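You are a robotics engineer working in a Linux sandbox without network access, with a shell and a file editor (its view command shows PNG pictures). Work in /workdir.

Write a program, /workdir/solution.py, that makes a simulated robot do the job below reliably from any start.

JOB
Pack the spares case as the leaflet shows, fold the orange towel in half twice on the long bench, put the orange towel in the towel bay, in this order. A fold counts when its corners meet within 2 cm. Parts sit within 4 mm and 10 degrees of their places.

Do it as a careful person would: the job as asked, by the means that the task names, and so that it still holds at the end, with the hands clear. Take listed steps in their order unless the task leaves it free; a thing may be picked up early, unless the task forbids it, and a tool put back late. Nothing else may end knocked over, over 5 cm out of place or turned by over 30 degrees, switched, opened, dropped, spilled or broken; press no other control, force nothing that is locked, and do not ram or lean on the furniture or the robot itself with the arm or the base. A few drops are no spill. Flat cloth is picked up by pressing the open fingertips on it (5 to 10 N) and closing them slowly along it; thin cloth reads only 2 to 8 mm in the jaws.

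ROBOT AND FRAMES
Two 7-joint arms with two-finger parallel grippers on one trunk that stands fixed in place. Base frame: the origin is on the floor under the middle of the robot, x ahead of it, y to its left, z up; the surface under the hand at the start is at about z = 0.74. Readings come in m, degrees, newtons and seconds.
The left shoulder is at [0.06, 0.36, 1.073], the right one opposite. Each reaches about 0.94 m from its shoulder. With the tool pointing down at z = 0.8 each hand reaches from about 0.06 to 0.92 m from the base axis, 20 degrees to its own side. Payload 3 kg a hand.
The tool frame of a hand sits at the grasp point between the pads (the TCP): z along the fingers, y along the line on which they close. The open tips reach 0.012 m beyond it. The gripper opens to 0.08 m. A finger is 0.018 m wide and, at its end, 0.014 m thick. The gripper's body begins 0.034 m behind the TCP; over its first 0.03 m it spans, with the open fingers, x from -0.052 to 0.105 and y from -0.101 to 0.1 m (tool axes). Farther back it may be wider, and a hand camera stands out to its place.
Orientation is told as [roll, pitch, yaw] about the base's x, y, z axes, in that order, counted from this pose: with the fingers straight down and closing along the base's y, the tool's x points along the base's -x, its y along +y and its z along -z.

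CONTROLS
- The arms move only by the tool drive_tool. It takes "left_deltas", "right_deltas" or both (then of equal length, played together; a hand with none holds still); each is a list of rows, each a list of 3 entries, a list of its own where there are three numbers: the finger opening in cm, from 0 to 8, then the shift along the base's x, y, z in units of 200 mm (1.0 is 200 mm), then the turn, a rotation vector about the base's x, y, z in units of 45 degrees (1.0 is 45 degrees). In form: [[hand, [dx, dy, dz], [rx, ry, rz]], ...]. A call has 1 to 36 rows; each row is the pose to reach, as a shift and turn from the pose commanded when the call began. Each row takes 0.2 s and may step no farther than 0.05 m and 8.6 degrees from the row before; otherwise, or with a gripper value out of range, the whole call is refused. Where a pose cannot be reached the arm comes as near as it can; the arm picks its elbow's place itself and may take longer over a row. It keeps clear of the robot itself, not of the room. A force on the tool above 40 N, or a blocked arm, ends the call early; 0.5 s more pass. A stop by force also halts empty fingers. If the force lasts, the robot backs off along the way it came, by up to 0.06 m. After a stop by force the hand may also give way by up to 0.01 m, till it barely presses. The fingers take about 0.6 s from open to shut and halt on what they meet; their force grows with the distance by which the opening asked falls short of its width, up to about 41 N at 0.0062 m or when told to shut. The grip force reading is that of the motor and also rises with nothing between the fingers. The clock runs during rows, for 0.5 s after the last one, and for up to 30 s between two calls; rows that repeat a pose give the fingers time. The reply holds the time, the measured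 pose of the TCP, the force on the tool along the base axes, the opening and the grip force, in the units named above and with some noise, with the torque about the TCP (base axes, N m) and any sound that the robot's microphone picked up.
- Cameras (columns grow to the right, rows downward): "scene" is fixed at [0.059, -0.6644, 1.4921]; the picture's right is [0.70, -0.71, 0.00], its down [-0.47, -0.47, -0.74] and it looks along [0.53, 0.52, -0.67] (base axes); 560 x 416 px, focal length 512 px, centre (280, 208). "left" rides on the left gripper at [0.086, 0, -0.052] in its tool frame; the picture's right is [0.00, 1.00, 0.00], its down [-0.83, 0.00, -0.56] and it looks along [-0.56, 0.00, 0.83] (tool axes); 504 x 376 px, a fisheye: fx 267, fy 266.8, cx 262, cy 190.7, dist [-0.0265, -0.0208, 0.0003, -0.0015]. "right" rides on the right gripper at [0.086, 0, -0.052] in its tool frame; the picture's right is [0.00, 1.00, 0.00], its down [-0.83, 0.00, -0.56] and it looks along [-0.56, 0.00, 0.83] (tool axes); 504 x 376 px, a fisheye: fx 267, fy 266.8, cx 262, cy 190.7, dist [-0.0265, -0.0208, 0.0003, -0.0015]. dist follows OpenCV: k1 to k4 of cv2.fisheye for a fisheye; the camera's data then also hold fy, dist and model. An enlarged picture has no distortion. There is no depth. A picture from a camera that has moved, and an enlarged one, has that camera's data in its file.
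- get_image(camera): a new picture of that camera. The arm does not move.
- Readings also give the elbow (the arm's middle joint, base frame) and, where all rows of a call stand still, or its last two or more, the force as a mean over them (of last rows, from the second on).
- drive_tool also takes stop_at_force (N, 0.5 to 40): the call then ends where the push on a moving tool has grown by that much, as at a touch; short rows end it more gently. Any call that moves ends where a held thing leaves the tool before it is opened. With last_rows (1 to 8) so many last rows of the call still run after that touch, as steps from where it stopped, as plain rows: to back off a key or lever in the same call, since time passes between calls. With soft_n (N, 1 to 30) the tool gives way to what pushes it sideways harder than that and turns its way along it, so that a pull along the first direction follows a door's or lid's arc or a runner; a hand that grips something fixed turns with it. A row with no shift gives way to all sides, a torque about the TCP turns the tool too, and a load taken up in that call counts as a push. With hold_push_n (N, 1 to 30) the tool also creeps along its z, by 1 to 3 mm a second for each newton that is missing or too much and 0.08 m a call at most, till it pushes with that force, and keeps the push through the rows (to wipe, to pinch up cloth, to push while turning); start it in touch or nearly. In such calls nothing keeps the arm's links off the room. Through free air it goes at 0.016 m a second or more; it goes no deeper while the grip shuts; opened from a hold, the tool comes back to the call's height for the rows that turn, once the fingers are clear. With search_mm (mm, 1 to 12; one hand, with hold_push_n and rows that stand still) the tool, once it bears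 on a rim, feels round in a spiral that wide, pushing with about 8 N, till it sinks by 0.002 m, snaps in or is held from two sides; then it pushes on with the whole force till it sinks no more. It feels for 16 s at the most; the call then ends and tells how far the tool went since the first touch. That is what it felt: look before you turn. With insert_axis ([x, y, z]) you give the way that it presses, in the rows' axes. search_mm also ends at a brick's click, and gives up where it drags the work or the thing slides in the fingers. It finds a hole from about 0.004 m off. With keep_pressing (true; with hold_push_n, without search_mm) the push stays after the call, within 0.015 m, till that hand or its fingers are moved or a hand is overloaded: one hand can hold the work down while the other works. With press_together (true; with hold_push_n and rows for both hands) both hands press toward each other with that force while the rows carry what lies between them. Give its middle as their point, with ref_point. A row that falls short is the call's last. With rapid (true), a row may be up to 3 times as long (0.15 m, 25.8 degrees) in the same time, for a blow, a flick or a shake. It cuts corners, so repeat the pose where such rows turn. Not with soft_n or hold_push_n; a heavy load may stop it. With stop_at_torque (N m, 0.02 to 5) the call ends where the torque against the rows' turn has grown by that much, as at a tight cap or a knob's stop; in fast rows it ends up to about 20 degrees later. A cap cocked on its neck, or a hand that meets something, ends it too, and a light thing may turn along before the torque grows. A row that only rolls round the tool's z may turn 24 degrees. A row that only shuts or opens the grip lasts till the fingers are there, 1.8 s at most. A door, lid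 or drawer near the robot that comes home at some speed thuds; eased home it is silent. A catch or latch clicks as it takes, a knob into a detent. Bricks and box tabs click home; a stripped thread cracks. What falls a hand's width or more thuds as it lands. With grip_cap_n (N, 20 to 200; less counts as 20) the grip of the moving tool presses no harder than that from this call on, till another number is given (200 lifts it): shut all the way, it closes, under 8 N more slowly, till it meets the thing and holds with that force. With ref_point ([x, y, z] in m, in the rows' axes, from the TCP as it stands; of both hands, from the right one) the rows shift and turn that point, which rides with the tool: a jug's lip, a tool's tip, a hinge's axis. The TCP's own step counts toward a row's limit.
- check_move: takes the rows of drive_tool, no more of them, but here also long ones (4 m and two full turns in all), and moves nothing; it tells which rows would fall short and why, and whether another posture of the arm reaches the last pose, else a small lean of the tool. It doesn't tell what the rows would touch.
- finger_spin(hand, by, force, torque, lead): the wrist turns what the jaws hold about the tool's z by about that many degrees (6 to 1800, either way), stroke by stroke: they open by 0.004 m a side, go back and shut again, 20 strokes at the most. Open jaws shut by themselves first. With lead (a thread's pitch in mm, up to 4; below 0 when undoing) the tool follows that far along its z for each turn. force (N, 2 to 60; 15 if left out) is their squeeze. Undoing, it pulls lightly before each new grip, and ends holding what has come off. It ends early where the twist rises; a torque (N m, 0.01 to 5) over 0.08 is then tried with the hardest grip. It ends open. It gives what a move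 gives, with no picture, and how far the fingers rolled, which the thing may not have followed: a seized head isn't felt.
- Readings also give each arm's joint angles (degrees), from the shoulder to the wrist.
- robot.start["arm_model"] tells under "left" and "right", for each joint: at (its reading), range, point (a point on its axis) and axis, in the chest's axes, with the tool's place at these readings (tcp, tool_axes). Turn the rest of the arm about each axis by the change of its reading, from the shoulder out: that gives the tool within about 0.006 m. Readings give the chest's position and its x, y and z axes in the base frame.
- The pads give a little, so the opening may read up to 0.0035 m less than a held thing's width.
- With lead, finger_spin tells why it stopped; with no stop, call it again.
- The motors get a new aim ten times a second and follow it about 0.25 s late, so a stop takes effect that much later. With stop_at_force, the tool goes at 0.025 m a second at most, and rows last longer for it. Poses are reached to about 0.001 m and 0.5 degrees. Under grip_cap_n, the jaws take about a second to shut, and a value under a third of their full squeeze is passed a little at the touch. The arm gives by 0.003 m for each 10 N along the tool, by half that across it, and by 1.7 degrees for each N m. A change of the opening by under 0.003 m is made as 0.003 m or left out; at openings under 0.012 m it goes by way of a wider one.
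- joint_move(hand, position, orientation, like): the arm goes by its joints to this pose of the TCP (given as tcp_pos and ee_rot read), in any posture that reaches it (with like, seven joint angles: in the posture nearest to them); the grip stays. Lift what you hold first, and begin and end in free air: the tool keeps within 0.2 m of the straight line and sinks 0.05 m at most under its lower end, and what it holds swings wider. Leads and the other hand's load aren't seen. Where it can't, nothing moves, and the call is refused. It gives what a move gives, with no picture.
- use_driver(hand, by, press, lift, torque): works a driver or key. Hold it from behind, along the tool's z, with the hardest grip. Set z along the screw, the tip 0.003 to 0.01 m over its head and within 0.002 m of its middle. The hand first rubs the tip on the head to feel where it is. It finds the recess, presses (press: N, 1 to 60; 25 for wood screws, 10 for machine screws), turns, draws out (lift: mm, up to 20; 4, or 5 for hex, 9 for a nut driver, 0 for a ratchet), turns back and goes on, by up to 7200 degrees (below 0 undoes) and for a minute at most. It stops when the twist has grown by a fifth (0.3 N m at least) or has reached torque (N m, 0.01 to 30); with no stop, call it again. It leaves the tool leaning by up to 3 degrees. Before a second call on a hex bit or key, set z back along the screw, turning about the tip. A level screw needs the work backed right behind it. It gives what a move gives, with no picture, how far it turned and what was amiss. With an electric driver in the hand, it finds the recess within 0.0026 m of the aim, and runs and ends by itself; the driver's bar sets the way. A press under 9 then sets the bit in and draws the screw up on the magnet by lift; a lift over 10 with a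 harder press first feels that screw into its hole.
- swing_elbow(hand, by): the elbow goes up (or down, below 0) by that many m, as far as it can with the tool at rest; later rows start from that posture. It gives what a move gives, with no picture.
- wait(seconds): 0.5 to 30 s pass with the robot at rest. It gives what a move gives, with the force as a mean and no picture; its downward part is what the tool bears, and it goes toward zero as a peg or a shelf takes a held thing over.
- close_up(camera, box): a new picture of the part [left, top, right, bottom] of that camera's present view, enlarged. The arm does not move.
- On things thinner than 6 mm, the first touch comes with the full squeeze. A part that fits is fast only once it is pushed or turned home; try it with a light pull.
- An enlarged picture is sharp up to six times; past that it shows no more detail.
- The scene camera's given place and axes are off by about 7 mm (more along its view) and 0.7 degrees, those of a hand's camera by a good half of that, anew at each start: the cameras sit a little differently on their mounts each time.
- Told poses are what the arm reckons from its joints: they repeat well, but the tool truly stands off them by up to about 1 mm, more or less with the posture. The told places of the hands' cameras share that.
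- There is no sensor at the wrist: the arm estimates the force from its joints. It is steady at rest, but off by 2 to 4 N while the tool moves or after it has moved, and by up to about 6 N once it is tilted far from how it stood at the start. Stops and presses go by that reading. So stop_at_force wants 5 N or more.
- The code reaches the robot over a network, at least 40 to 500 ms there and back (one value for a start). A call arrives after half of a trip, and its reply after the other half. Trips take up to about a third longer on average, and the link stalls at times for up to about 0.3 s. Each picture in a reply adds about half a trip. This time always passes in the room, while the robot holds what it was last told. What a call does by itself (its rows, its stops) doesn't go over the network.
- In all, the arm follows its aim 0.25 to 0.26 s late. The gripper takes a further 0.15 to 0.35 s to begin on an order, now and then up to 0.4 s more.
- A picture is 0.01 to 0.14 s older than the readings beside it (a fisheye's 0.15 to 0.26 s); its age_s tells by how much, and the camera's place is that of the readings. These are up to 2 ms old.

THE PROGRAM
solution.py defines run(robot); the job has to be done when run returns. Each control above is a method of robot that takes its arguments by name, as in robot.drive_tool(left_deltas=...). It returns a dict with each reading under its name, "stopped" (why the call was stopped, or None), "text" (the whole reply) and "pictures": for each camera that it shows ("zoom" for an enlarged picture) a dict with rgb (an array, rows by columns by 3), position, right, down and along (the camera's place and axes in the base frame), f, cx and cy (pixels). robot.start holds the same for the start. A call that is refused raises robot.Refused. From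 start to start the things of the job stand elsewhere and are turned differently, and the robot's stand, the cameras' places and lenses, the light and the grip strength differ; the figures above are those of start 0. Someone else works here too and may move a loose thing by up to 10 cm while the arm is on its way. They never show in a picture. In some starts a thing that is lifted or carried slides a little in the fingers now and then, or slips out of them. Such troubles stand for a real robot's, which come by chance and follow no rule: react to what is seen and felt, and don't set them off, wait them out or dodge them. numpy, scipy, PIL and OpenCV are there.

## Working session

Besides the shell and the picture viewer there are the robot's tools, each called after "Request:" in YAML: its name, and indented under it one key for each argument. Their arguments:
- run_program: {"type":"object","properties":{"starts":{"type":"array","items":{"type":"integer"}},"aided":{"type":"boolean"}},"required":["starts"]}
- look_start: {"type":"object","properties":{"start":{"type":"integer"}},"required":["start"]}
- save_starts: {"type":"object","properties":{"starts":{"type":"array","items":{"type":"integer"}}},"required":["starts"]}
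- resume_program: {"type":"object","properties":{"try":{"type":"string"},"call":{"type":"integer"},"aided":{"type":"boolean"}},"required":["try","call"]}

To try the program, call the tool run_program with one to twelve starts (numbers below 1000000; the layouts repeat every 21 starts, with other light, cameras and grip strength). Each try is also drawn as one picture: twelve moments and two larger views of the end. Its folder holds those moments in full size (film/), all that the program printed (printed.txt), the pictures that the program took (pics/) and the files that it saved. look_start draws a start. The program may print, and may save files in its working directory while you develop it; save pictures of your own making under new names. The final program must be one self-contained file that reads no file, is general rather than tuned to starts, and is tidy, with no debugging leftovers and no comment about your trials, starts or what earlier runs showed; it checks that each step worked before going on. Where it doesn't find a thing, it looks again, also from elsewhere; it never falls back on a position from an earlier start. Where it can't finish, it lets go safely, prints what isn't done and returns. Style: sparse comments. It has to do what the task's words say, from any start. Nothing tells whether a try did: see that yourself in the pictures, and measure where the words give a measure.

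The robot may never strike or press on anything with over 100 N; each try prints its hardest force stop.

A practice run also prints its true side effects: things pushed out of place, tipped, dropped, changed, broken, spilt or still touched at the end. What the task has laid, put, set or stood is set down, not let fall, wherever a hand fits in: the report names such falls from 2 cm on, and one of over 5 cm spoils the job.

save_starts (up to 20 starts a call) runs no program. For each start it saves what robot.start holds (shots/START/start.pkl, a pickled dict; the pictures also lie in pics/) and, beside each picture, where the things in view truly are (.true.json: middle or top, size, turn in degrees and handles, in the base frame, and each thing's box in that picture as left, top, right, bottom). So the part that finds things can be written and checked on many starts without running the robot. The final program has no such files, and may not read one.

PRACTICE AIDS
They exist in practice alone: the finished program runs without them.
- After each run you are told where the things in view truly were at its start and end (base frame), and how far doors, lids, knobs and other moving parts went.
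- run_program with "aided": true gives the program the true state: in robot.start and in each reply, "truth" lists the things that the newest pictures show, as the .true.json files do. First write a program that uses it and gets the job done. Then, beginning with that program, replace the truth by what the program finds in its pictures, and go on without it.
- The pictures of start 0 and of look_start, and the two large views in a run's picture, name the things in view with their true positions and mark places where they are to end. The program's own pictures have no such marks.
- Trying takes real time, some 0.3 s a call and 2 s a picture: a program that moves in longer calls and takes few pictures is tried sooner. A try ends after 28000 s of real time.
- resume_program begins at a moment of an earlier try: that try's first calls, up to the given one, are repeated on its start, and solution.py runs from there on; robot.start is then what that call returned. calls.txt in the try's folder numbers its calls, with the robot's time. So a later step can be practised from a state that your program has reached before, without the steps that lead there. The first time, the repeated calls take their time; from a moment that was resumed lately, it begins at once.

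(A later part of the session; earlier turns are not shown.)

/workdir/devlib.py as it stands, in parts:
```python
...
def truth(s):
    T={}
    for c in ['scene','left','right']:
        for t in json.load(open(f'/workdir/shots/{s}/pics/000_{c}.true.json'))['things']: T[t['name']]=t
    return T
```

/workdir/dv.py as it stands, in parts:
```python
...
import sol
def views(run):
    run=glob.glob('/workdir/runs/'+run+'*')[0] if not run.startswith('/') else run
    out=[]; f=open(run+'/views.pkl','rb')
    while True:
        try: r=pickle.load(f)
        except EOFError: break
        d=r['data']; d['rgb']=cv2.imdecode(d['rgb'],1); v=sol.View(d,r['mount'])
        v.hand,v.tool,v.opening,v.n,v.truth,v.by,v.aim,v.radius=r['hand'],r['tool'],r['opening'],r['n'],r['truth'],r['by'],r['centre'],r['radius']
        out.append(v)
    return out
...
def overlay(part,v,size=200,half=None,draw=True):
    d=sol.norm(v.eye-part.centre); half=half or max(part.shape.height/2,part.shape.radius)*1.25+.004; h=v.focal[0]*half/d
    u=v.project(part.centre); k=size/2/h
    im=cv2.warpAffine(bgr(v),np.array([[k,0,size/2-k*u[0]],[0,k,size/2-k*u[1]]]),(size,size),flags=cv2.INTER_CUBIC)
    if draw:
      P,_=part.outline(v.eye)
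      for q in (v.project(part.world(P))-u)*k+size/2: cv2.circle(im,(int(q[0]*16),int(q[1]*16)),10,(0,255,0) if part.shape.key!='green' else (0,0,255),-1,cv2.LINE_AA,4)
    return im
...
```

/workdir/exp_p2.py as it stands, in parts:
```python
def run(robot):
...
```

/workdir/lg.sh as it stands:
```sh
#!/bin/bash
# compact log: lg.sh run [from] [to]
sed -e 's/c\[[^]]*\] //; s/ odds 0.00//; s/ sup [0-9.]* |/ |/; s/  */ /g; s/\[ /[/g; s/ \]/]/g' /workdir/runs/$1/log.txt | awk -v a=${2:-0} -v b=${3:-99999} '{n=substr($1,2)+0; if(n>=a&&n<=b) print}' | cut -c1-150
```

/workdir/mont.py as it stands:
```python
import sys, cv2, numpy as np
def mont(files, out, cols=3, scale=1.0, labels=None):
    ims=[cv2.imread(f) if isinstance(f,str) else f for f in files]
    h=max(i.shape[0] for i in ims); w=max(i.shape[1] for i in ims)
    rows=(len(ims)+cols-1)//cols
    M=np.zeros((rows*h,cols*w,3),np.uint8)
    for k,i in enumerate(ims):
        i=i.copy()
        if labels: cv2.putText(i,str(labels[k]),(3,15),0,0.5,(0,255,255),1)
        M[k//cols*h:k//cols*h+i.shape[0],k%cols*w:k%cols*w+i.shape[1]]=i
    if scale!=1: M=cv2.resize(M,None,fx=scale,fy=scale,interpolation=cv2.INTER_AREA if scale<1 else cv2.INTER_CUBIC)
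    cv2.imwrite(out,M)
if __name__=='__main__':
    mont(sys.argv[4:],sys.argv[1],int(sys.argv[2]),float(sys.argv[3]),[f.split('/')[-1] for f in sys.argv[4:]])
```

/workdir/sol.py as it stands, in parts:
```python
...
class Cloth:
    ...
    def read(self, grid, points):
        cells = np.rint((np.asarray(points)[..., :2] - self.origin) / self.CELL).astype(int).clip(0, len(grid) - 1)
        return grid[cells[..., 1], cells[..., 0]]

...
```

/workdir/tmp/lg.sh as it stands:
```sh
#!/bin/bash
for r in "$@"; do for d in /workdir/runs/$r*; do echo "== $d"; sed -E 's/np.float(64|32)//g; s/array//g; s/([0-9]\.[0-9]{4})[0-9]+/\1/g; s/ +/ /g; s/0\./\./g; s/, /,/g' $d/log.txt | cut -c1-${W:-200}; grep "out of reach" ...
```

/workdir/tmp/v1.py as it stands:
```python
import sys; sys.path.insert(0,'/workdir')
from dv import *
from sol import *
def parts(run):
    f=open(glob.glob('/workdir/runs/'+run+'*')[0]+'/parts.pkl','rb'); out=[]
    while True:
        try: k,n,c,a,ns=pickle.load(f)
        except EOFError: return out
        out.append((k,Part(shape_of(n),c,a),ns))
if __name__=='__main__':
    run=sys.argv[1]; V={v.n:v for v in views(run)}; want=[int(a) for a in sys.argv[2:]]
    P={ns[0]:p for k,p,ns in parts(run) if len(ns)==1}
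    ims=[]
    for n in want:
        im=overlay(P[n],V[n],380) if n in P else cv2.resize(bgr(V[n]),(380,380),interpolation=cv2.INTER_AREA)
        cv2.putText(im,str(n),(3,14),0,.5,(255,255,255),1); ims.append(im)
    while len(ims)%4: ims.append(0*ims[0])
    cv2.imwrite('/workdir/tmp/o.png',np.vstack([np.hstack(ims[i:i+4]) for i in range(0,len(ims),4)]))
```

View /workdir/tmp/o.png

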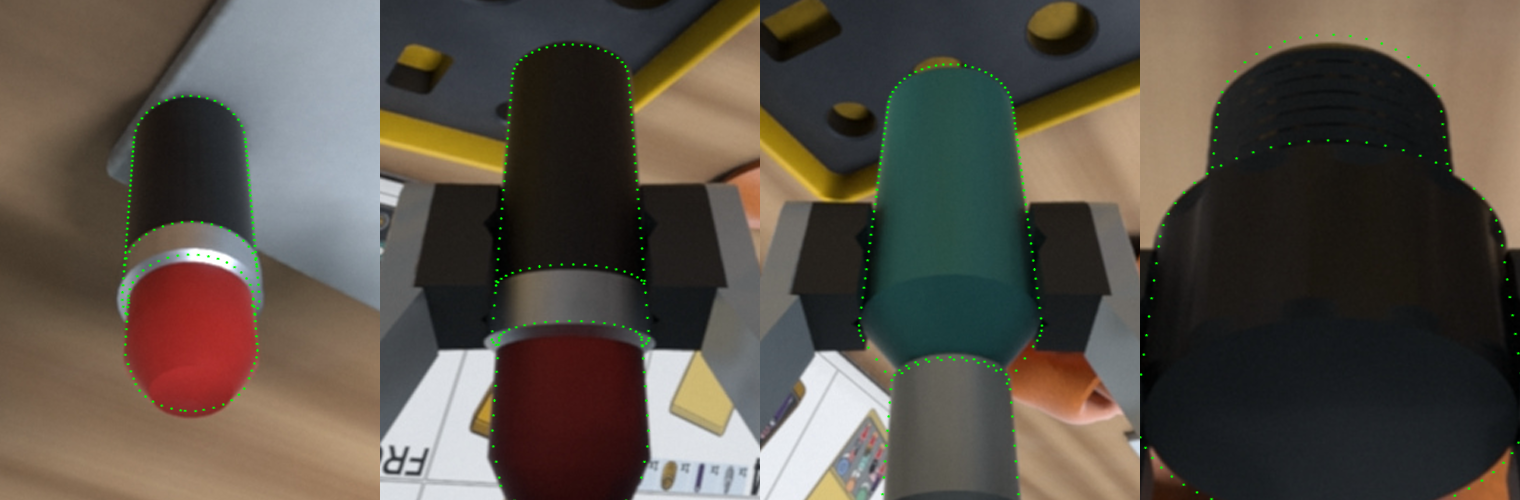

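```bash
cd /workdir; python3 - <<'E'
import re
s=open('dv.py').read()
s=s.replace("run=glob.glob('/workdir/runs/'+run+'*')[0] if not run.startswith('/') else run","run=folder(run)")
s=s.replace("def views(run):","def folder(run): return run if run.startswith('/') else sorted(glob.glob('/workdir/runs/'+run+'*'),key=len)[0]\ndef views(run):")
open('dv.py','w').write(s)
s=open('tmp/v1.py').read()
s=s.replace("glob.glob('/workdir/runs/'+run+'*')[0]","folder(run)")
open('tmp/v1.py','w').write(s)
E
python3 -c "
from dv import *
V=views('056_start1')
for v in V:
    if v.n in (191,207,232): print(v.n,[t for n,t in v.truth.items() if 'mouth' in n])
"; python3 tmp/v1.py 056_start1 185 191 207 232 245 264 413 415
```

```text
191 [{'name': 'pink mouthpiece', 'centre': [0.49, -0.395, 0.782], 'size': [0.049, 0.023, 0.039], 'yaw': 92.0, 'tilt': 2, 'foot_top_z': [0.761, 0.802]}]
207 [{'name': 'pink mouthpiece', 'centre': [0.554, 0.219, 0.767], 'size': [0.049, 0.023, 0.039], 'yaw': 83.0, 'tilt': 0, 'foot_top_z': [0.748, 0.787]}]
232 [{'name': 'pink mouthpiece', 'centre': [0.572, 0.215, 0.759], 'size': [0.049, 0.023, 0.039], 'yaw': 76.0, 'tilt': 84, 'foot_top_z': [0.745, 0.772]}]
```

View /workdir/tmp/o.png

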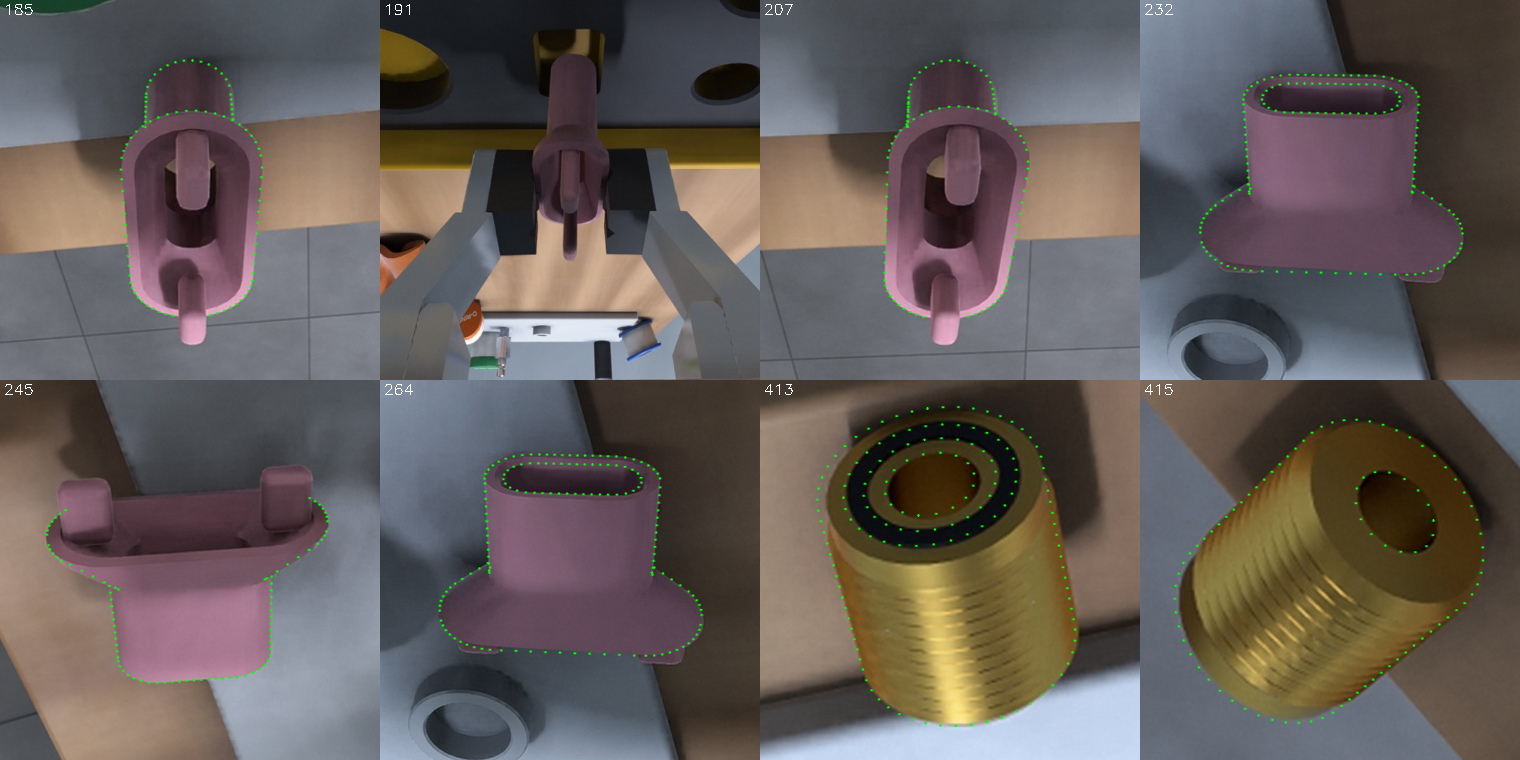

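```bash
cd /workdir; cat > tmp/m2.py <<'E'
import sys; sys.path.insert(0,'/workdir')
from tmp.v1 import *
ims=[]
for run,ns in (('056_start12',(41,75,246,248)),('056_start10',(202,205))):
    V={v.n:v for v in views(run)}; P={n[0]:p for k,p,n in parts(run) if len(n)==1}
    for n in ns:
        im=overlay(P[n],V[n],480,draw=n<100); cv2.putText(im,run+' %d'%n,(3,14),0,.5,(255,255,255),1); ims.append(im)
        print(run,n,P[n].axis,[ (t['yaw'],t['tilt'],t.get('foot_top_z')) for k,t in V[n].truth.items() if k.endswith(P[n].shape.name)])
cv2.imwrite('/workdir/tmp/o.png',np.vstack([np.hstack(ims[i:i+3]) for i in range(0,len(ims),3)]))
E
python3 tmp/m2.py
```

```text
056_start12 41 [0.03312095 0.01432971 0.99934862] [(16.0, 3, [0.761, 0.802])]
056_start12 75 [0.00595657 0.00651797 0.99996102] [(-165.0, 1, [0.763, 0.802])]
056_start12 246 [-0.99873904 -0.04863208  0.01246   ] [(93.0, 90, [0.736, 0.762])]
056_start12 248 [-0.99873904 -0.04863208  0.01246   ] [(93.0, 90, [0.736, 0.762])]
056_start10 202 [-9.95183019e-01  9.80322656e-02 -6.58573928e-04] [(-13.0, 90, [0.74, 0.758])]
056_start10 205 [-9.95183019e-01  9.80322656e-02 -6.58573928e-04] [(-13.0, 90, [0.74, 0.758])]
```

View /workdir/tmp/o.png

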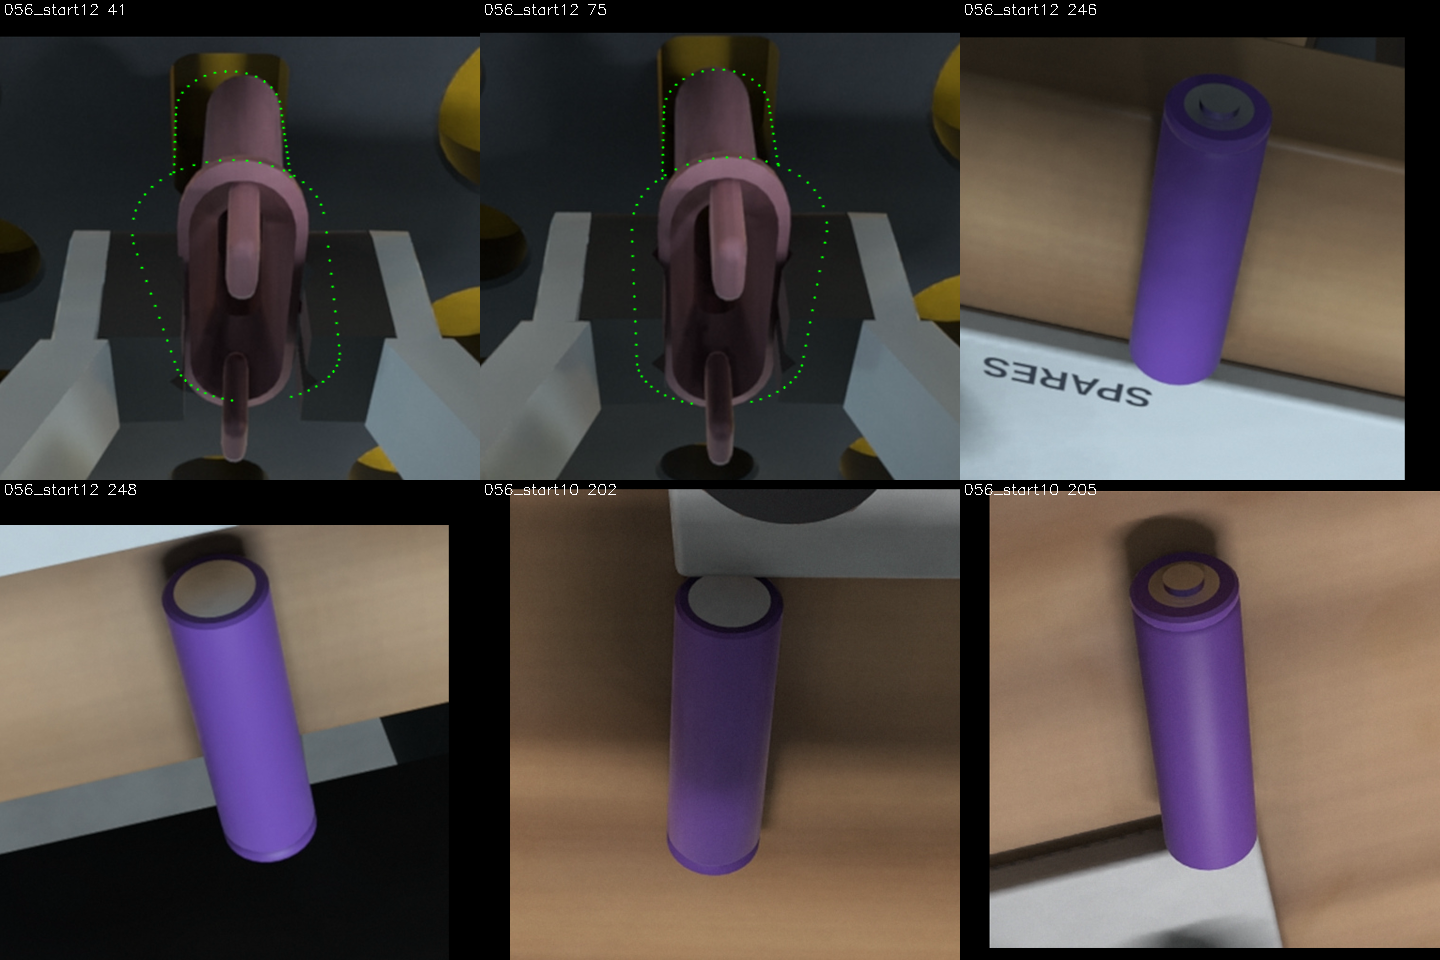

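```bash
cd /workdir; ./lg.sh 056_start1 461 | head -30; ./lg.sh 056_start10 28 | awk '!/confirm/ || prev ~ /PLAN|placed/ {print} {prev=$0}' | grep -n -i -E 'stopper|insert|held|lower|TROUBLE' | head -60
```

```text
[461] held valve stopper tilt 0.2 | err [-0.8 0.8 0.5] ttilt 1 shift(tool) [-0.7 0.1 -0.] swing 0.3 con 0.46
[464] placed valve stopper tilt 0.3 | err [-0.8 0.4 0.8] ttilt 0
[464] PLAN t=1056 valve stopper right cost 0.02 hold [0. 0. 30.] pitch 0 w 29.2 case [0.48 -0.08 0.771] [0.443 -0.433 0.775]
[466] confirm valve stopper tilt 0.1 sc 0.89 con 0.58 m 0.78 | err [-1.5 -0.6 0.6] ttilt 0
[468] picked 28.7
[472] held valve stopper tilt 0.4 | err [-1.6 0.1 1.3] ttilt 0 shift(tool) [0.1 -0.2 -0.4] swing 0.1 con 0.47
[473] case sup 0.67 shift [0.6 -0.8] -0.06 [-1.9 0.2]
[477] placed valve stopper tilt 0.0 | err [-1.9 -0.7 0.] ttilt 0
[478] confirm valve stopper tilt 0.1 sc 0.45 con 0.40 m -0.00 odds 0.05 | err [-1.3 0.4 0.4] ttilt 0
[478] find valve stopper None
[478] SEARCH valve stopper
[484] find defog bottle None
[484] find valve stopper None
[490] find defog bottle None
[490] find valve stopper None
[496] find defog bottle None
[496] find valve stopper None
[502] find defog bottle defog bottle tilt 90.2 sc 1.02 con 0.73 m 0.85 odds -0.05 | err [-2.3 2.4 0.6] ttilt 90
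[502] find valve stopper None
[508] confirm seal pot tilt 91.8 sc 0.91 con 0.74 m 0.57 odds -0.05 | err [-1.6 2.9 1.9] ttilt 90
[508] find valve stopper None
[514] find valve stopper None
[520] confirm defog bottle tilt 91.2 sc 1.13 con 0.82 m 0.92 odds -0.05 | err [-1.3 1.2 0.] ttilt 90
[520] find valve stopper None
[526] find valve stopper None
[532] find valve stopper None
[539] confirm line spool tilt 20.1 sc 1.15 con 0.86 m 0.88 odds -0.06 | err [0.4 0.1 0.6] ttilt 19
[539] confirm seal pot tilt 90.1 sc 0.98 con 0.80 m 0.58 odds -0.05 | err [1.3 -0.5 0.9] ttilt 90
[539] confirm grease pot tilt 0.2 sc 1.07 con 0.75 m 0.81 | err [0.6 -0.4 0.8] ttilt 0
[539] confirm mouthpiece tilt 82.8 sc 0.89 con 0.62 m 1.04 odds -0.15 | err [0.8 -0.2 0.7] ttilt 84
5:[41] held seal pot tilt 2.6 | err [0.3 0.6 -3.1] ttilt 1 shift(tool) [-4.3 -0.6 1.4] swing 3.0 con 0.73
10:[52] held seal pot tilt 0.2 | err [0. 1.4 0.6] ttilt 1 shift(tool) [-0.2 -0.3 -1.3] swing 0.3 con 0.69
18:[67] held mouthpiece tilt 6.0 | err [-0.1 -1.1 2.8] ttilt 2 shift(tool) [0.6 -0. -1.2] swing 6.3 con 0.39
19:[69] lower left 3.8 [-2.4, 0.7, 1.5] stopped in row 4 (left hand): the force on the tool changed by as much
20:[71] held mouthpiece tilt 0.2 | err [0.5 -1.9 3.1] ttilt 8 shift(tool) [0.1 -0. -0.1] swing 0.1 con 0.40
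21:[73] lower left 4.1 [-1.8, 0.9, 1.4] stopped in row 4 (left hand): the force on the tool changed by as much
22:[75] held mouthpiece tilt 0.2 | err [-0.2 -1.9 2.9] ttilt 8 shift(tool) [-0.2 -0. -0.1] swing 0.0 con 0.42
23:[77] lower left 3.7 [-1.5, 0.4, 0.5] stopped in row 4 (left hand): the force on the tool changed by as much
24:[77] TROUBLE in place : the part does not go down
30:[97] held mouthpiece tilt 17.7 | err [1.6 1.3 -2.6] ttilt 9 shift(tool) [-2.7 -0.1 5.6] swing 17.9 con 0.38
39:[112] held mouthpiece tilt 0.1 | err [0.2 0.1 -0.3] ttilt 2 shift(tool) [-0.2 0.1 0.9] swing 0.3 con 0.33
47:[128] held defog bottle tilt 2.1 | err [-1.1 -0.8 5.1] ttilt 2 shift(tool) [3. 0.5 -0.2] swing 2.0 con 0.53
48:[130] lower left 5.4 [-1.4, 1.9, 1.6] stopped in row 5 (left hand): the force on the tool changed by as much
49:[132] held defog bottle tilt 0.3 | err [-0.3 -0.7 3.] ttilt 1 shift(tool) [-1.4 -0.3 1.] swing 0.1 con 0.63
50:[134] lower left 3.6 [-3.4, 2.0, 1.0] stopped in row 4 (left hand): the force on the tool changed by as much
51:[136] held defog bottle tilt 5.5 | err [0.1 0. 6.4] ttilt 1 shift(tool) [3.4 -0.1 0.3] swing 5.5 con 0.70
52:[138] lower left 7.6 [-2.2, 1.6, 1.0] stopped in row 4 (left hand): the force on the tool changed by as much
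53:[138] TROUBLE in place : the part does not go down
59:[158] held defog bottle tilt 1.3 | err [-0.8 -0.7 2.] ttilt 1 shift(tool) [1.4 -0.1 0.4] swing 1.2 con 0.75
60:[160] lower left 2.2 [-2.1, 1.2, 0.9] stopped in row 4 (left hand): the force on the tool changed by as much
61:[162] held defog bottle tilt 0.6 | err [-0.5 -0.3 1.7] ttilt 0 shift(tool) [0.1 0.4 0.3] swing 0.5 con 0.72
62:[164] lower left 2.2 [-3.5, 2.4, 0.7] stopped in row 4 (left hand): the force on the tool changed by as much
63:[166] held defog bottle tilt 1.3 | err [0.1 0.1 2.5] ttilt 1 shift(tool) [0.3 -0.3 0.2] swing 0.9 con 0.77
68:[180] held defog bottle tilt 0.1 | err [-0.3 0.3 0.] ttilt 0 shift(tool) [-0. 0.2 0.1] swing 0.2 con 0.67
76:[193] held inflator nipple tilt 0.2 | err [-0.1 1.3 1.1] ttilt 1 shift(tool) [-0.1 -0.2 -0.4] swing 0.1 con 0.47
86:[213] held torch battery tilt 81.6 | err [-2.9 1.4 4.2] ttilt 94 shift(tool) [0.4 0.5 -1.5] swing 8.3 con 0.54
87:[213] TROUBLE in place : the part has slid too far in the fingers
93:[232] held torch battery tilt 90.5 | err [0. 0.5 0.5] ttilt 86 shift(tool) [-0.2 0.3 1.4] swing 0.3 con 0.62
94:[232] TROUBLE in place : the part has slid too far in the fingers
100:[251] held torch battery tilt 89.4 | err [0.4 -0.3 0.3] ttilt 88 shift(tool) [-0.4 0.3 0.7] swing 0.5 con 0.57
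101:[251] TROUBLE in place : the part has slid too far in the fingers
106:[266] TROUBLE in pick : the part is not gripped
112:[282] held torch battery tilt 89.0 | err [0.8 -0.5 0.5] ttilt 89 shift(tool) [-0.1 0. 0.7] swing 0.8 con 0.56
113:[282] TROUBLE in place : the part has slid too far in the fingers
119:[301] held torch battery tilt 88.9 | err [1.4 -0.3 -0.6] ttilt 90 shift(tool) [-0. 0.2 0.2] swing 0.7 con 0.51
120:[301] TROUBLE in place : the part has slid too far in the fingers
126:[320] held torch battery tilt 89.0 | err [0.4 0.5 -0.3] ttilt 89 shift(tool) [-0.1 0.3 0.7] swing 0.7 con 0.61
127:[320] TROUBLE in place : the part has slid too far in the fingers
128:[324] lower left 12.6 [0.1, 0.6, -0.2] stopped in row 8 (left hand): the force on the tool changed by as much
134:[340] held torch battery tilt 89.6 | err [0.5 -0.7 -0.2] ttilt 89 shift(tool) [-0.1 0.2 -0.] swing 0.5 con 0.49
135:[340] TROUBLE in place : the part has slid too far in the fingers
143:[346] END valve insert [206.5 -366.2 3.] 0 
144:[346] END valve stopper [218.6 -407. 3.] 0 
```

```bash
cd /workdir; cat src/70_towel.py
```

```text
# ---------------------------------------------------------------- handling the towel

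class Towel:
    """Spreads the towel, folds it by lifting it along each fold line, and stows it."""
    EDGE, INSET, LAYER = 0.275, 0.02, 0.006

    def __init__(self, rig, site, place):
        self.rig, self.site, self.place = rig, site, place
        self.obstacles = site.obstacles()
        self.missed = []
        self.open_side = self.open_end = None

    def look(self, layers=1):
        rig, reach = self.rig, {1: 0.24, 2: 0.2, 4: 0.15}[layers]
        for _ in range(3):
            middle, plans = at(self.place, BENCH), []
            for hand in SIDE:
                yaw = heading(middle - SHOULDER[hand])
                eyes = middle + np.array([[-0.13, -0.07, 0], [-0.13, 0.07, 0], [-0.03, 0, 0]]) @ spin(yaw).T
                eyes[:, 2] += 0.13 + 1.1 * reach
                plans.append((max(viewpoint(hand, eye, middle, yaw)[1] for eye in eyes) + 0.05 * SIDE[hand], hand, eyes))
            _, hand, eyes = min(plans, key=lambda plan: plan[0])
            rig.park(OTHER[hand])
            views = []
            for eye in eyes:
                rig.face(hand, eye, middle)
                views.append(rig.look(hand, middle, reach))
            cloth = Cloth(views, middle, 0.7 * layers * self.LAYER)
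            self.place = cloth.centre
            if cloth.whole:
                break
            reach = 0.27
        return cloth

    def cost(self, hand, p, R, opening):
        """For stacks of poses: the strain, or more than 1 where the hand would touch something."""
        gap = hand_gaps(p, R, opening, self.obstacles).min(1)
        return np.maximum(strain(hand, p, R), 1 + (0.006 - gap) / 0.02)

    def pinch_pose(self, hand, spot, yaws, width, pitches=(0, -8, 8, 16)):
        """The easiest way to set a hand on a spot, with its cost."""
        options = list(itertools.product(yaws, pitches))
        R = np.array([tool(*option) for option in options])
        p = at(spot, BENCH + self.LAYER) - TIP * R[..., 2]
        cost = self.cost(hand, p, R, width)
        best = np.argmin(np.maximum(cost, 0.5) + [0.006 * abs(pitch - pitches[0]) for _, pitch in options])
        return (p[best], R[best]), cost[best]

    def pinch_poses(self, holds, width):
        """Poses for two hands at (spot, direction to the other hand), whether the hands swap them, and a cost."""
        plans = []
        pitches = (0, -8, 8, 16) if norm(holds[0][0] - holds[1][0]) > 0.15 else (-8, -15)
        for swap in (1, -1):
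            found = {hand: self.pinch_pose(hand, spot, [heading(way)], width, pitches)
                     for hand, (spot, way) in zip(SIDE, holds[::swap])}
            poses = {hand: pose for hand, (pose, _) in found.items()}
            crossed = heading(poses["left"][0] - poses["right"][0]) < 0
            cost = max([cost for _, cost in found.values()] + [0.85 - arms_apart(*poses.values()) / 0.1, crossed * 0.8])
            plans.append((cost, swap, poses))
        cost, swap, poses = min(plans, key=lambda plan: plan[0])
        return (poses, swap, cost) if cost < 0.9 else None

    def pinch(self, poses, width, thickness, press=7, least=0.002, toward=np.zeros(3), roll=0):
        """Press the fingertips on the cloth, close them along it and lift; whether every hand holds enough of it.

        With a direction, the hands follow as they close, so that the fingers on that side stay where they are.
        """
        rig = self.rig
        rig.park(*[hand for hand in SIDE if hand not in poses])
        if rig.move_both({hand: [rig.over(hand), (at(p, SAFE), eased(hand, at(p, SAFE), R)), (p + (thickness + 0.015) * UP, R)]
                          for hand, (p, R) in poses.items()}, grip=width):
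            self.missed += [p for p, _ in poses.values()] * 3
            rig.park(*poses)
            return False
        for hand, (p, R) in poses.items():
            for _ in range(3):
                rig.move(hand, (p - 0.015 * UP, R), stop_at_force=6, pace=0.3)
                if rig.pose(hand)[0][2] < p[2] + thickness:
                    break
        openings = np.r_[[width] * 3, np.arange(width, 0.016, -0.006), [0] * 4]
        shifts = np.minimum(width - np.r_[width, openings[:-1]], width - 0.01) / 2
        dips = turn(np.radians(roll) * np.minimum(shifts / 0.015, 1)[:, None] ** 1.5 * np.cross(UP, toward))
        rig.drive({hand: [(rig.pose(hand)[0] + shift * toward, dip @ R, g) for g, shift, dip in zip(openings, shifts, dips)]
                   for hand, (_, R) in poses.items()}, hold_push_n=press)
        rig.move_both({hand: [(rig.pose(hand)[0] + 0.025 * UP, R)] for hand, (_, R) in poses.items()}, grip=0, rest=2)
        empty = [hand for hand in poses if rig.opening(hand) < least]
        if empty:
            self.missed += [poses[hand][0] for hand in empty]
            rig.move_both({hand: [(p + thickness * UP, R)] for hand, (p, R) in poses.items()})
            self.release(poses, width)
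        return not empty

    def release(self, hands, width):
        rig = self.rig
        rig.set_grip(hands, list(np.linspace(0.012, width, 4)) + [width] * 2)
        rig.move_both({hand: [rig.over(hand)] for hand in hands})

    def hold_poses(self, middle, line, span, roll=0):
        """Both hands on a line with their cameras outward, rolled about that line."""
        poses = {}
        for hand, side in SIDE.items():
            p = middle + side * span / 2 * bearing(line)
            R = turn(np.radians(roll) * bearing(line)) @ tool(line + 90 + 90 * side, -10 * (span < 0.15))
            poses[hand] = p, eased(hand, p, R)
        return poses

    def lay_options(self, lines, sense, span, width, length, run, hands=SIDE):
        """Ways to lay a cloth of this size, the roomiest first: a score, where the hands end and the heading of their line."""
        spots, options = self.site.spots(), []
        shape = np.array([[x, y, 0] for x in np.linspace(-length - run, 0.025, 7) for y in np.linspace(-0.5, 0.5, 7) * width])
        slack = np.clip(-shape[:, 0] - length, 0, None) * 0.6
        for line in lines:
            way, load = line - 90 * sense, 0
            room = (self.site.room(spots[:, None] + shape @ spin(way).T) + slack).min(1)
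            for hand, (back, rise, leans) in itertools.product(hands, ((0, 0.02, [0]), (length + run, length, [-12, 0, 20]))):
                p = spots + rise * UP + SIDE[hand] * span / 2 * bearing(line) - back * bearing(way)
                R = tool(line + 90 + 90 * SIDE[hand])
                load = np.maximum(load, np.min([strain(hand, p, leaning(hand, p, R, by)) for by in leans], axis=0))
            score = (np.minimum(room, 0.045) - 0.06 * np.maximum(load - 0.4, 0) - 0.3 * np.maximum(load - 0.8, 0)
                     - 0.01 * norm(spots[:, :2] - [0.55, 0]))
            for i in np.argsort(-score)[:40]:
                poses = self.hold_poses(spots[i] + 0.022 * UP, line, span)
                cost = max(self.cost(hand, poses[hand][0][None], poses[hand][1][None], 0.04)[0] for hand in hands)
                options.append((score[i] - (cost > 1), spots[i], line))
        return sorted(options, key=lambda option: -option[0])

    def lay(self, end, line, sense, span, drop, low, run, roll=0):
        """Lift the cloth between both hands and draw it out on the bench, sideways to their line."""
        rig = self.rig
        left, right = (rig.pose(hand)[0] for hand in SIDE)
        middle, line0, span0 = (left + right) / 2, heading(left - right), norm(left - right)
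        way, top = bearing(line - 90 * sense), BENCH + drop + 0.045

        def through(stops, **options):
            poses = [self.hold_poses(*stop) for stop in stops]
            return rig.move_both({hand: [pose[hand] for pose in poses] for hand in SIDE}, **options)

        start, sweep = at(end - (drop + run) * way, top), wrap(line - 90) - wrap(line0 - 90)
        lifted = at(middle, min(top, BENCH + 0.205))
        stops = [(lifted, line0, span0)] + [(at(lifted + t * (start - lifted), top), line0 + t * sweep, span0)
                                            for t in np.linspace(0.2, 1, 5)]
        stopped = through(stops, rest=2)
        if not stopped and span > span0 + 0.004:
            through([(start, line, max(span - 0.015, span0)), (start, line, span)], stop_at_force=9, pace=0.4)
        span = norm(rig.pose("left")[0] - rig.pose("right")[0])
        stops = [(at(end - back * way, BENCH + height), line, span, share * roll * sense) for back, height, share in (
            (drop + run, drop + 0.02, 1), (drop + run - 0.05, 0.72 * drop + 0.025, 1),
            (0.68 * drop + run - 0.05, 0.58 * drop + 0.025, 1), (-0.012, low + 0.02, 0.6), (0, low, 0))]
        if through(stops, rest=2):
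            stopped = True
            through(stops[-2:])
        held = all(rig.opening(hand) > 0.002 for hand in SIDE)
        self.release(SIDE, 0.045)
        self.place = end - drop / 2 * way
        return held and not stopped

    # Spreading

    def edge_holds(self, cloth):
        """Pairs of spots on one edge of the towel, most promising first, with the length of cloth between them."""
        def hold(corner, k):
            return corner.point + self.INSET * corner.ways[k] + 0.03 * corner.ways[1 - k], corner.ways[k]

        plans = []
        for a, b in itertools.permutations([corner for corner in cloth.corners if corner.score > 0.12], 2):
            chord = b.point - a.point
            if 0.13 < norm(chord) < self.EDGE + 0.025:
                skew = max(angle(a.ways[0], chord), angle(b.ways[1], -chord))
                promise = np.sqrt(a.score * b.score) * (0.6 + norm(chord) / self.EDGE) / (1 + (skew / 50) ** 2)
                plans.append((promise, [hold(a, 0), hold(b, 1)], self.EDGE - 2 * self.INSET))
        for corner, k in itertools.product(cloth.corners, (0, 1)):
            length = min(corner.lengths[k], self.EDGE)
            if length > 0.135:
                end = corner.point + (length - 0.02) * corner.ways[k]
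                end = cloth.outline[norm(cloth.outline - end).argmin()]
                along = unit(end - corner.point)
                spot = end + 0.03 * np.cross(UP, along) * (1 - 2 * k)
                holds = [hold(corner, k), (spot, -along)][::1 - 2 * k]
                plans.append((corner.score * length / self.EDGE, holds, 0))
        return sorted(plans, key=lambda plan: -plan[0] * 0.5 ** sum(self.misses(spot) for spot, _ in plan[1]))

    def misses(self, spot):
        return sum(norm((spot - other)[:2]) < 0.015 for other in self.missed)

    def spread_by_edge(self, cloth):
        for promise, holds, span in self.edge_holds(cloth):
            plan = promise > 0.12 and self.pinch_poses(holds, 0.04)
            if plan:
                poses, swap, _ = plan
                if self.pinch(poses, 0.04, max(cloth.read(cloth.height, [spot for spot, _ in holds]).max(), 0) + 0.002):
                    span = max(span, norm(holds[0][0] - holds[1][0]))
                    across = self.site.bench.yaw + 180
                    _, end, line = self.lay_options(across + np.array([0, -12, 12]), -swap, span, self.EDGE, 0.245, 0.05)[0]
                    self.lay(end, line, -swap, span, 0.245, 0.022, 0.05)
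                return True
        return False

    def spread_by_tip(self, cloth):
        """Hang the towel from one point and draw it out, which bares the corner farthest from there."""
        rig, options = self.rig, []
        tips = [(corner.score, corner.point, corner.inward) for corner in cloth.corners]
        tips += [(0, point, unit(cloth.centre - point)) for point in cloth.outline[::25]]
        for (score, point, inward), hand in itertools.product(tips, SIDE):
            spot = point + 0.04 * inward
            pose, cost = self.pinch_pose(hand, spot, heading(inward) + np.array([90, -90]), 0.045)
            worth = score + 3 * norm(point - cloth.centre) - max(cost, 0.5) - 5 * (cost > 0.9) - 0.4 * self.misses(spot)
            options.append((worth, hand, pose, inward))
        worth, hand, pose, inward = max(options, key=lambda option: option[0])
        if worth < -3:
            raise Trouble("the towel lies out of reach")
        if self.pinch({hand: pose}, 0.045, max(cloth.read(cloth.height, pose[0]), 0) + 0.012):
            _, end, line = self.lay_options(self.site.bench.yaw + np.array([180, 165, 195]), -1, 0, 0.2, 0.35, 0, [hand])[0]
            way, yaw = bearing(line + 90), min(line, line - 180, key=lambda yaw: abs(wrap(yaw + 45 * SIDE[hand])))
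            stops = [at(end - back * way, BENCH + height) for back, height in
                     ((0.2, 0.39), (0.35, 0.38), (0.29, 0.28), (0.14, 0.12), (-0.02, 0.045), (0, 0.024))]
            rig.move(hand, rig.over(hand), *[(p, eased(hand, p, tool(yaw))) for p in stops], rest=2)
            self.release([hand], 0.045)
            self.place = end - 0.17 * way

    def spread(self):
        """Returns the towel's picture once it lies flat."""
        for _ in range(16):
            cloth = self.look()
            corners, stray = cloth.quad()
            sides = norm(corners - np.roll(corners, 1, axis=0))
            if stray < 0.014 and sides.min() > 0.93 * self.EDGE and np.percentile(cloth.height[cloth.mask], 80) < 0.011:
                return cloth
            if not self.spread_by_edge(cloth):
                self.spread_by_tip(cloth)
        raise Trouble("the towel does not come to lie flat")

    # Folding

    def end_poses(self, middle, way, span):
        """Both hands across the strip, their wrists leaning outward and a little back from its way."""
        across = np.cross(UP, way) * np.sign(way[0])
        return {hand: (middle + side * span / 2 * across,
                       turn(np.radians(-8) * np.cross(UP, way)) @ tool(heading(-side * across), -12))
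                for hand, side in SIDE.items()}

    def end_cost(self, near, far, span):
        """The cost of turning one end of a strip over onto the other."""
        way, cost = unit(far - near), 0
        for middle in (near + 0.018 * UP, (near + far) / 2 + 0.11 * UP, far + 0.02 * way + 0.045 * UP):
            poses = self.end_poses(middle, way, span)
            cost = max(cost, 0.85 - arms_apart(*poses.values()) / 0.1,
                       *[self.cost(hand, p[None], R[None], 0.06)[0] for hand, (p, R) in poses.items()])
        return cost

    def fold_once(self, cloth):
        """Pinch the fold line at both ends, lift, and lay the doubled cloth down as a strip that points at the robot."""
        corners, _ = cloth.quad()
        middles = [cloth.outline[norm(cloth.outline - end).argmin()] for end in (corners + np.roll(corners, -1, axis=0)) / 2]
        span, lays = self.EDGE - 2 * self.INSET, []
        for line, sense in itertools.product((15, 25, 35, 145, 155, 165), (1, -1)):
            for score, end, _ in self.lay_options([line], sense, span, self.EDGE, 0.135, 0.05)[:40:4]:
                ends = [end - 0.035 * bearing(line - 90 * sense) + k * self.EDGE / 2 * bearing(line) for k in (1, -1)]
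                lays.append((score - 0.08 * max(min(self.end_cost(*ends[::k], 0.09) for k in (1, -1)), 0.4), end, line, sense))
        _, end, line, sense = max(lays, key=lambda lay: lay[0])
        self.open_side = -bearing(line - 90 * sense)
        for pair in sorted([middles[::2], middles[1::2]], key=lambda pair: abs(pair[0][0] - pair[1][0])):
            a, b = sorted(pair, key=lambda point: -point[1])
            along = unit(b - a)
            plan = self.pinch_poses([(a + self.INSET * along, along), (b - self.INSET * along, -along)], 0.04)
            if plan and plan[1] == 1:
                return self.pinch(plan[0], 0.04, self.LAYER) and self.lay(end, line, sense, 0, 0.135, 0.035, 0.05, 45)
        return False

    def let_flop(self, poses, way, width):
        """Open the jaws while moving on, so that the nipped edge falls forward."""
        rig = self.rig
        openings = np.r_[np.linspace(0.014, width, 5), width, width]
        shifts = np.r_[0, 0.55 * (openings[:-1] - 0.008)]
        stopped = rig.drive({hand: [(p + shift * way, R, g) for shift, g in zip(shifts, openings)]
                             for hand, (p, R) in poses.items()})
        rig.move_both({hand: [(rig.pose(hand)[0] + 0.06 * UP, R)] for hand, (_, R) in poses.items()})
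        return not stopped

    def fold_again(self, cloth):
        """Take the strip by the corners of one end and lay them on those of the other."""
        rig = self.rig
        corners, _ = cloth.quad()
        middles = (corners + np.roll(corners, -1, axis=0)) / 2
        sides, ends = sorted([middles[::2], middles[1::2]], key=lambda pair: norm(pair[0] - pair[1]))
        span = max(norm(sides[0] - sides[1]) - 0.048, 0.09)
        near, far = min((ends, ends[::-1]), key=lambda pair: self.end_cost(*pair, span))
        way = self.open_end = unit(far - near)
        poses = self.end_poses(near + 0.012 * way + 0.018 * UP, way, span)
        if self.end_cost(near, far, span) > 1 or not self.pinch(poses, 0.05, 2 * self.LAYER, 12, 0.003, way, -11):
            return False
        start, end = (rig.pose("left")[0] + rig.pose("right")[0]) / 2, far - 0.051 * way + 0.042 * UP
        t = np.linspace(0, 1, 7)[1:, None]
        arc = start + (0.3 - 0.3 * np.cos(np.pi * t) + 0.4 * t) * (end - start) + 0.062 * np.sin(np.pi * t) * UP
        arc = [self.end_poses(middle, way, span) for middle in arc]
        stopped = rig.move_both({hand: [stop[hand] for stop in arc] for hand in SIDE}, rest=1)
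        self.place = far - 0.07 * way
        return self.let_flop(arc[-1], way, 0.06) and not stopped

    def top_corner(self, cloth):
        """The corner where the four tips lie, the two ways in from it, and how far along each the top tip lies."""
        corners, _ = cloth.quad()
        k = np.argmax(corners @ (self.open_side + self.open_end))
        back, across = sorted(unit(corners[[k - 1, k - 3]] - corners[k]), key=lambda way: way @ self.open_end)
        top = corners[k] + 4 * self.LAYER * UP
        short = cloth.top_edge(top + 0.006 * across, back, across)
        return corners[k], back, across, short, cloth.top_edge(top + short * back, across, back)

    def tug(self, corner, back, across, short, aside):
        """The outer layer has the longer way round the fold: nip its edge alone and draw it forward."""
        spot = corner + (short + 0.013) * back + (max(aside, 0) + 0.022) * across + 0.018 * UP
        options = [(hand, turn(np.radians(-2) * np.cross(UP, back)) @ tool(heading(sign * across)))
                   for hand in SIDE for sign in (1, -1)]
        hand, R = min(options, key=lambda option: self.cost(option[0], spot[None], option[1][None], 0.04)[0])
        if self.pinch({hand: (spot, R)}, 0.04, 4 * self.LAYER, 6, 0.002, back):
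            end = at(corner + 0.014 * back + (0.026 + 0.3 * max(aside, 0)) * across, BENCH + 0.044)
            self.rig.move(hand, (end, R), pace=0.2, rest=1)
            self.let_flop({hand: (end, R)}, -back, 0.046)

    def is_strip(self, cloth):
        corners, stray = cloth.quad()
        sides = np.sort(norm(corners - np.roll(corners, 1, axis=0)))
        if stray > 0.014 or sides[2] < 0.92 * self.EDGE or sides[0] < 0.12 or sides[1] > 0.152:
            return False
        a, b = corners[np.argsort(corners @ self.open_side)[2:]] + 2 * self.LAYER * UP
        inward = unit(cloth.centre - at((a + b) / 2, BENCH))
        return all(cloth.top_edge(p + 0.01 * unit(q - p), inward, unit(q - p)) < 0.014 for p, q in ((a, b), (b, a)))

    def gap(self, cloth):
        """How far apart the four tips of the twice folded towel lie, as far as that shows from above."""
        corners, stray = cloth.quad()
        sides = norm(corners - np.roll(corners, 1, axis=0))
        if stray > 0.015 or sides.min() < 0.115 or sides.max() > 0.168:
            return np.inf
        return np.hypot(*self.top_corner(cloth)[3:])

    def fold_twice(self):
        """Returns the picture of the folded towel, or None if the folds did not come off."""
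        if not self.fold_once(self.spread()):
            return None
        for _ in range(3):
            cloth = self.look(2)
            if not self.is_strip(cloth):
                return None
            if self.fold_again(cloth):
                break
        for tugs in range(4):
            cloth = self.look(4)
            gap = self.gap(cloth)
            if gap < 0.014 + 0.0015 * tugs:
                return cloth
            if gap > 0.048 or tugs == 3:
                return None
            self.tug(*self.top_corner(cloth))

    # Stowing

    def stow(self, corners):
        """Carry the folded towel by a pinch in its middle."""
        rig, case, plans = self.rig, self.site.case, []
        middle, bay = corners.mean(0), case.world(BAY)
        for hand, k in itertools.product(SIDE, range(4)):
            (p, R), cost = self.pinch_pose(hand, middle, [heading(corners[k] - corners[k - 1])], 0.08)
            for yaw in case.yaw + np.arange(0, 360, 90):
                goal = at(bay, FLOOR + 4 * self.LAYER + TIP)
                held = eased(hand, goal, tool(yaw, angle(R[:, 2], -UP) * np.sign(R[2, 0])))
                load = max(cost, self.cost(hand, goal[None], held[None], 0.08)[0], 0.4) + angle(held[:, 2], R[:, 2]) / 100
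                plans.append((load + rows_needed(hand, (p, R), (goal, held)) / 300, hand, (p, R), goal, held))
        load, hand, pose, goal, held = min(plans, key=lambda plan: plan[0])
        if not self.pinch({hand: pose}, 0.08, 4 * self.LAYER, 10, 0.012):
            return False
        rig.go({hand: [rig.over(hand), (at(goal, SAFE), held), (goal + 0.03 * UP, held)]}, pace=0.6)
        rig.move(hand, (goal - 0.006 * UP, held), stop_at_force=6, pace=0.3)
        self.release([hand], 0.08)
        self.place = bay
        return True
```

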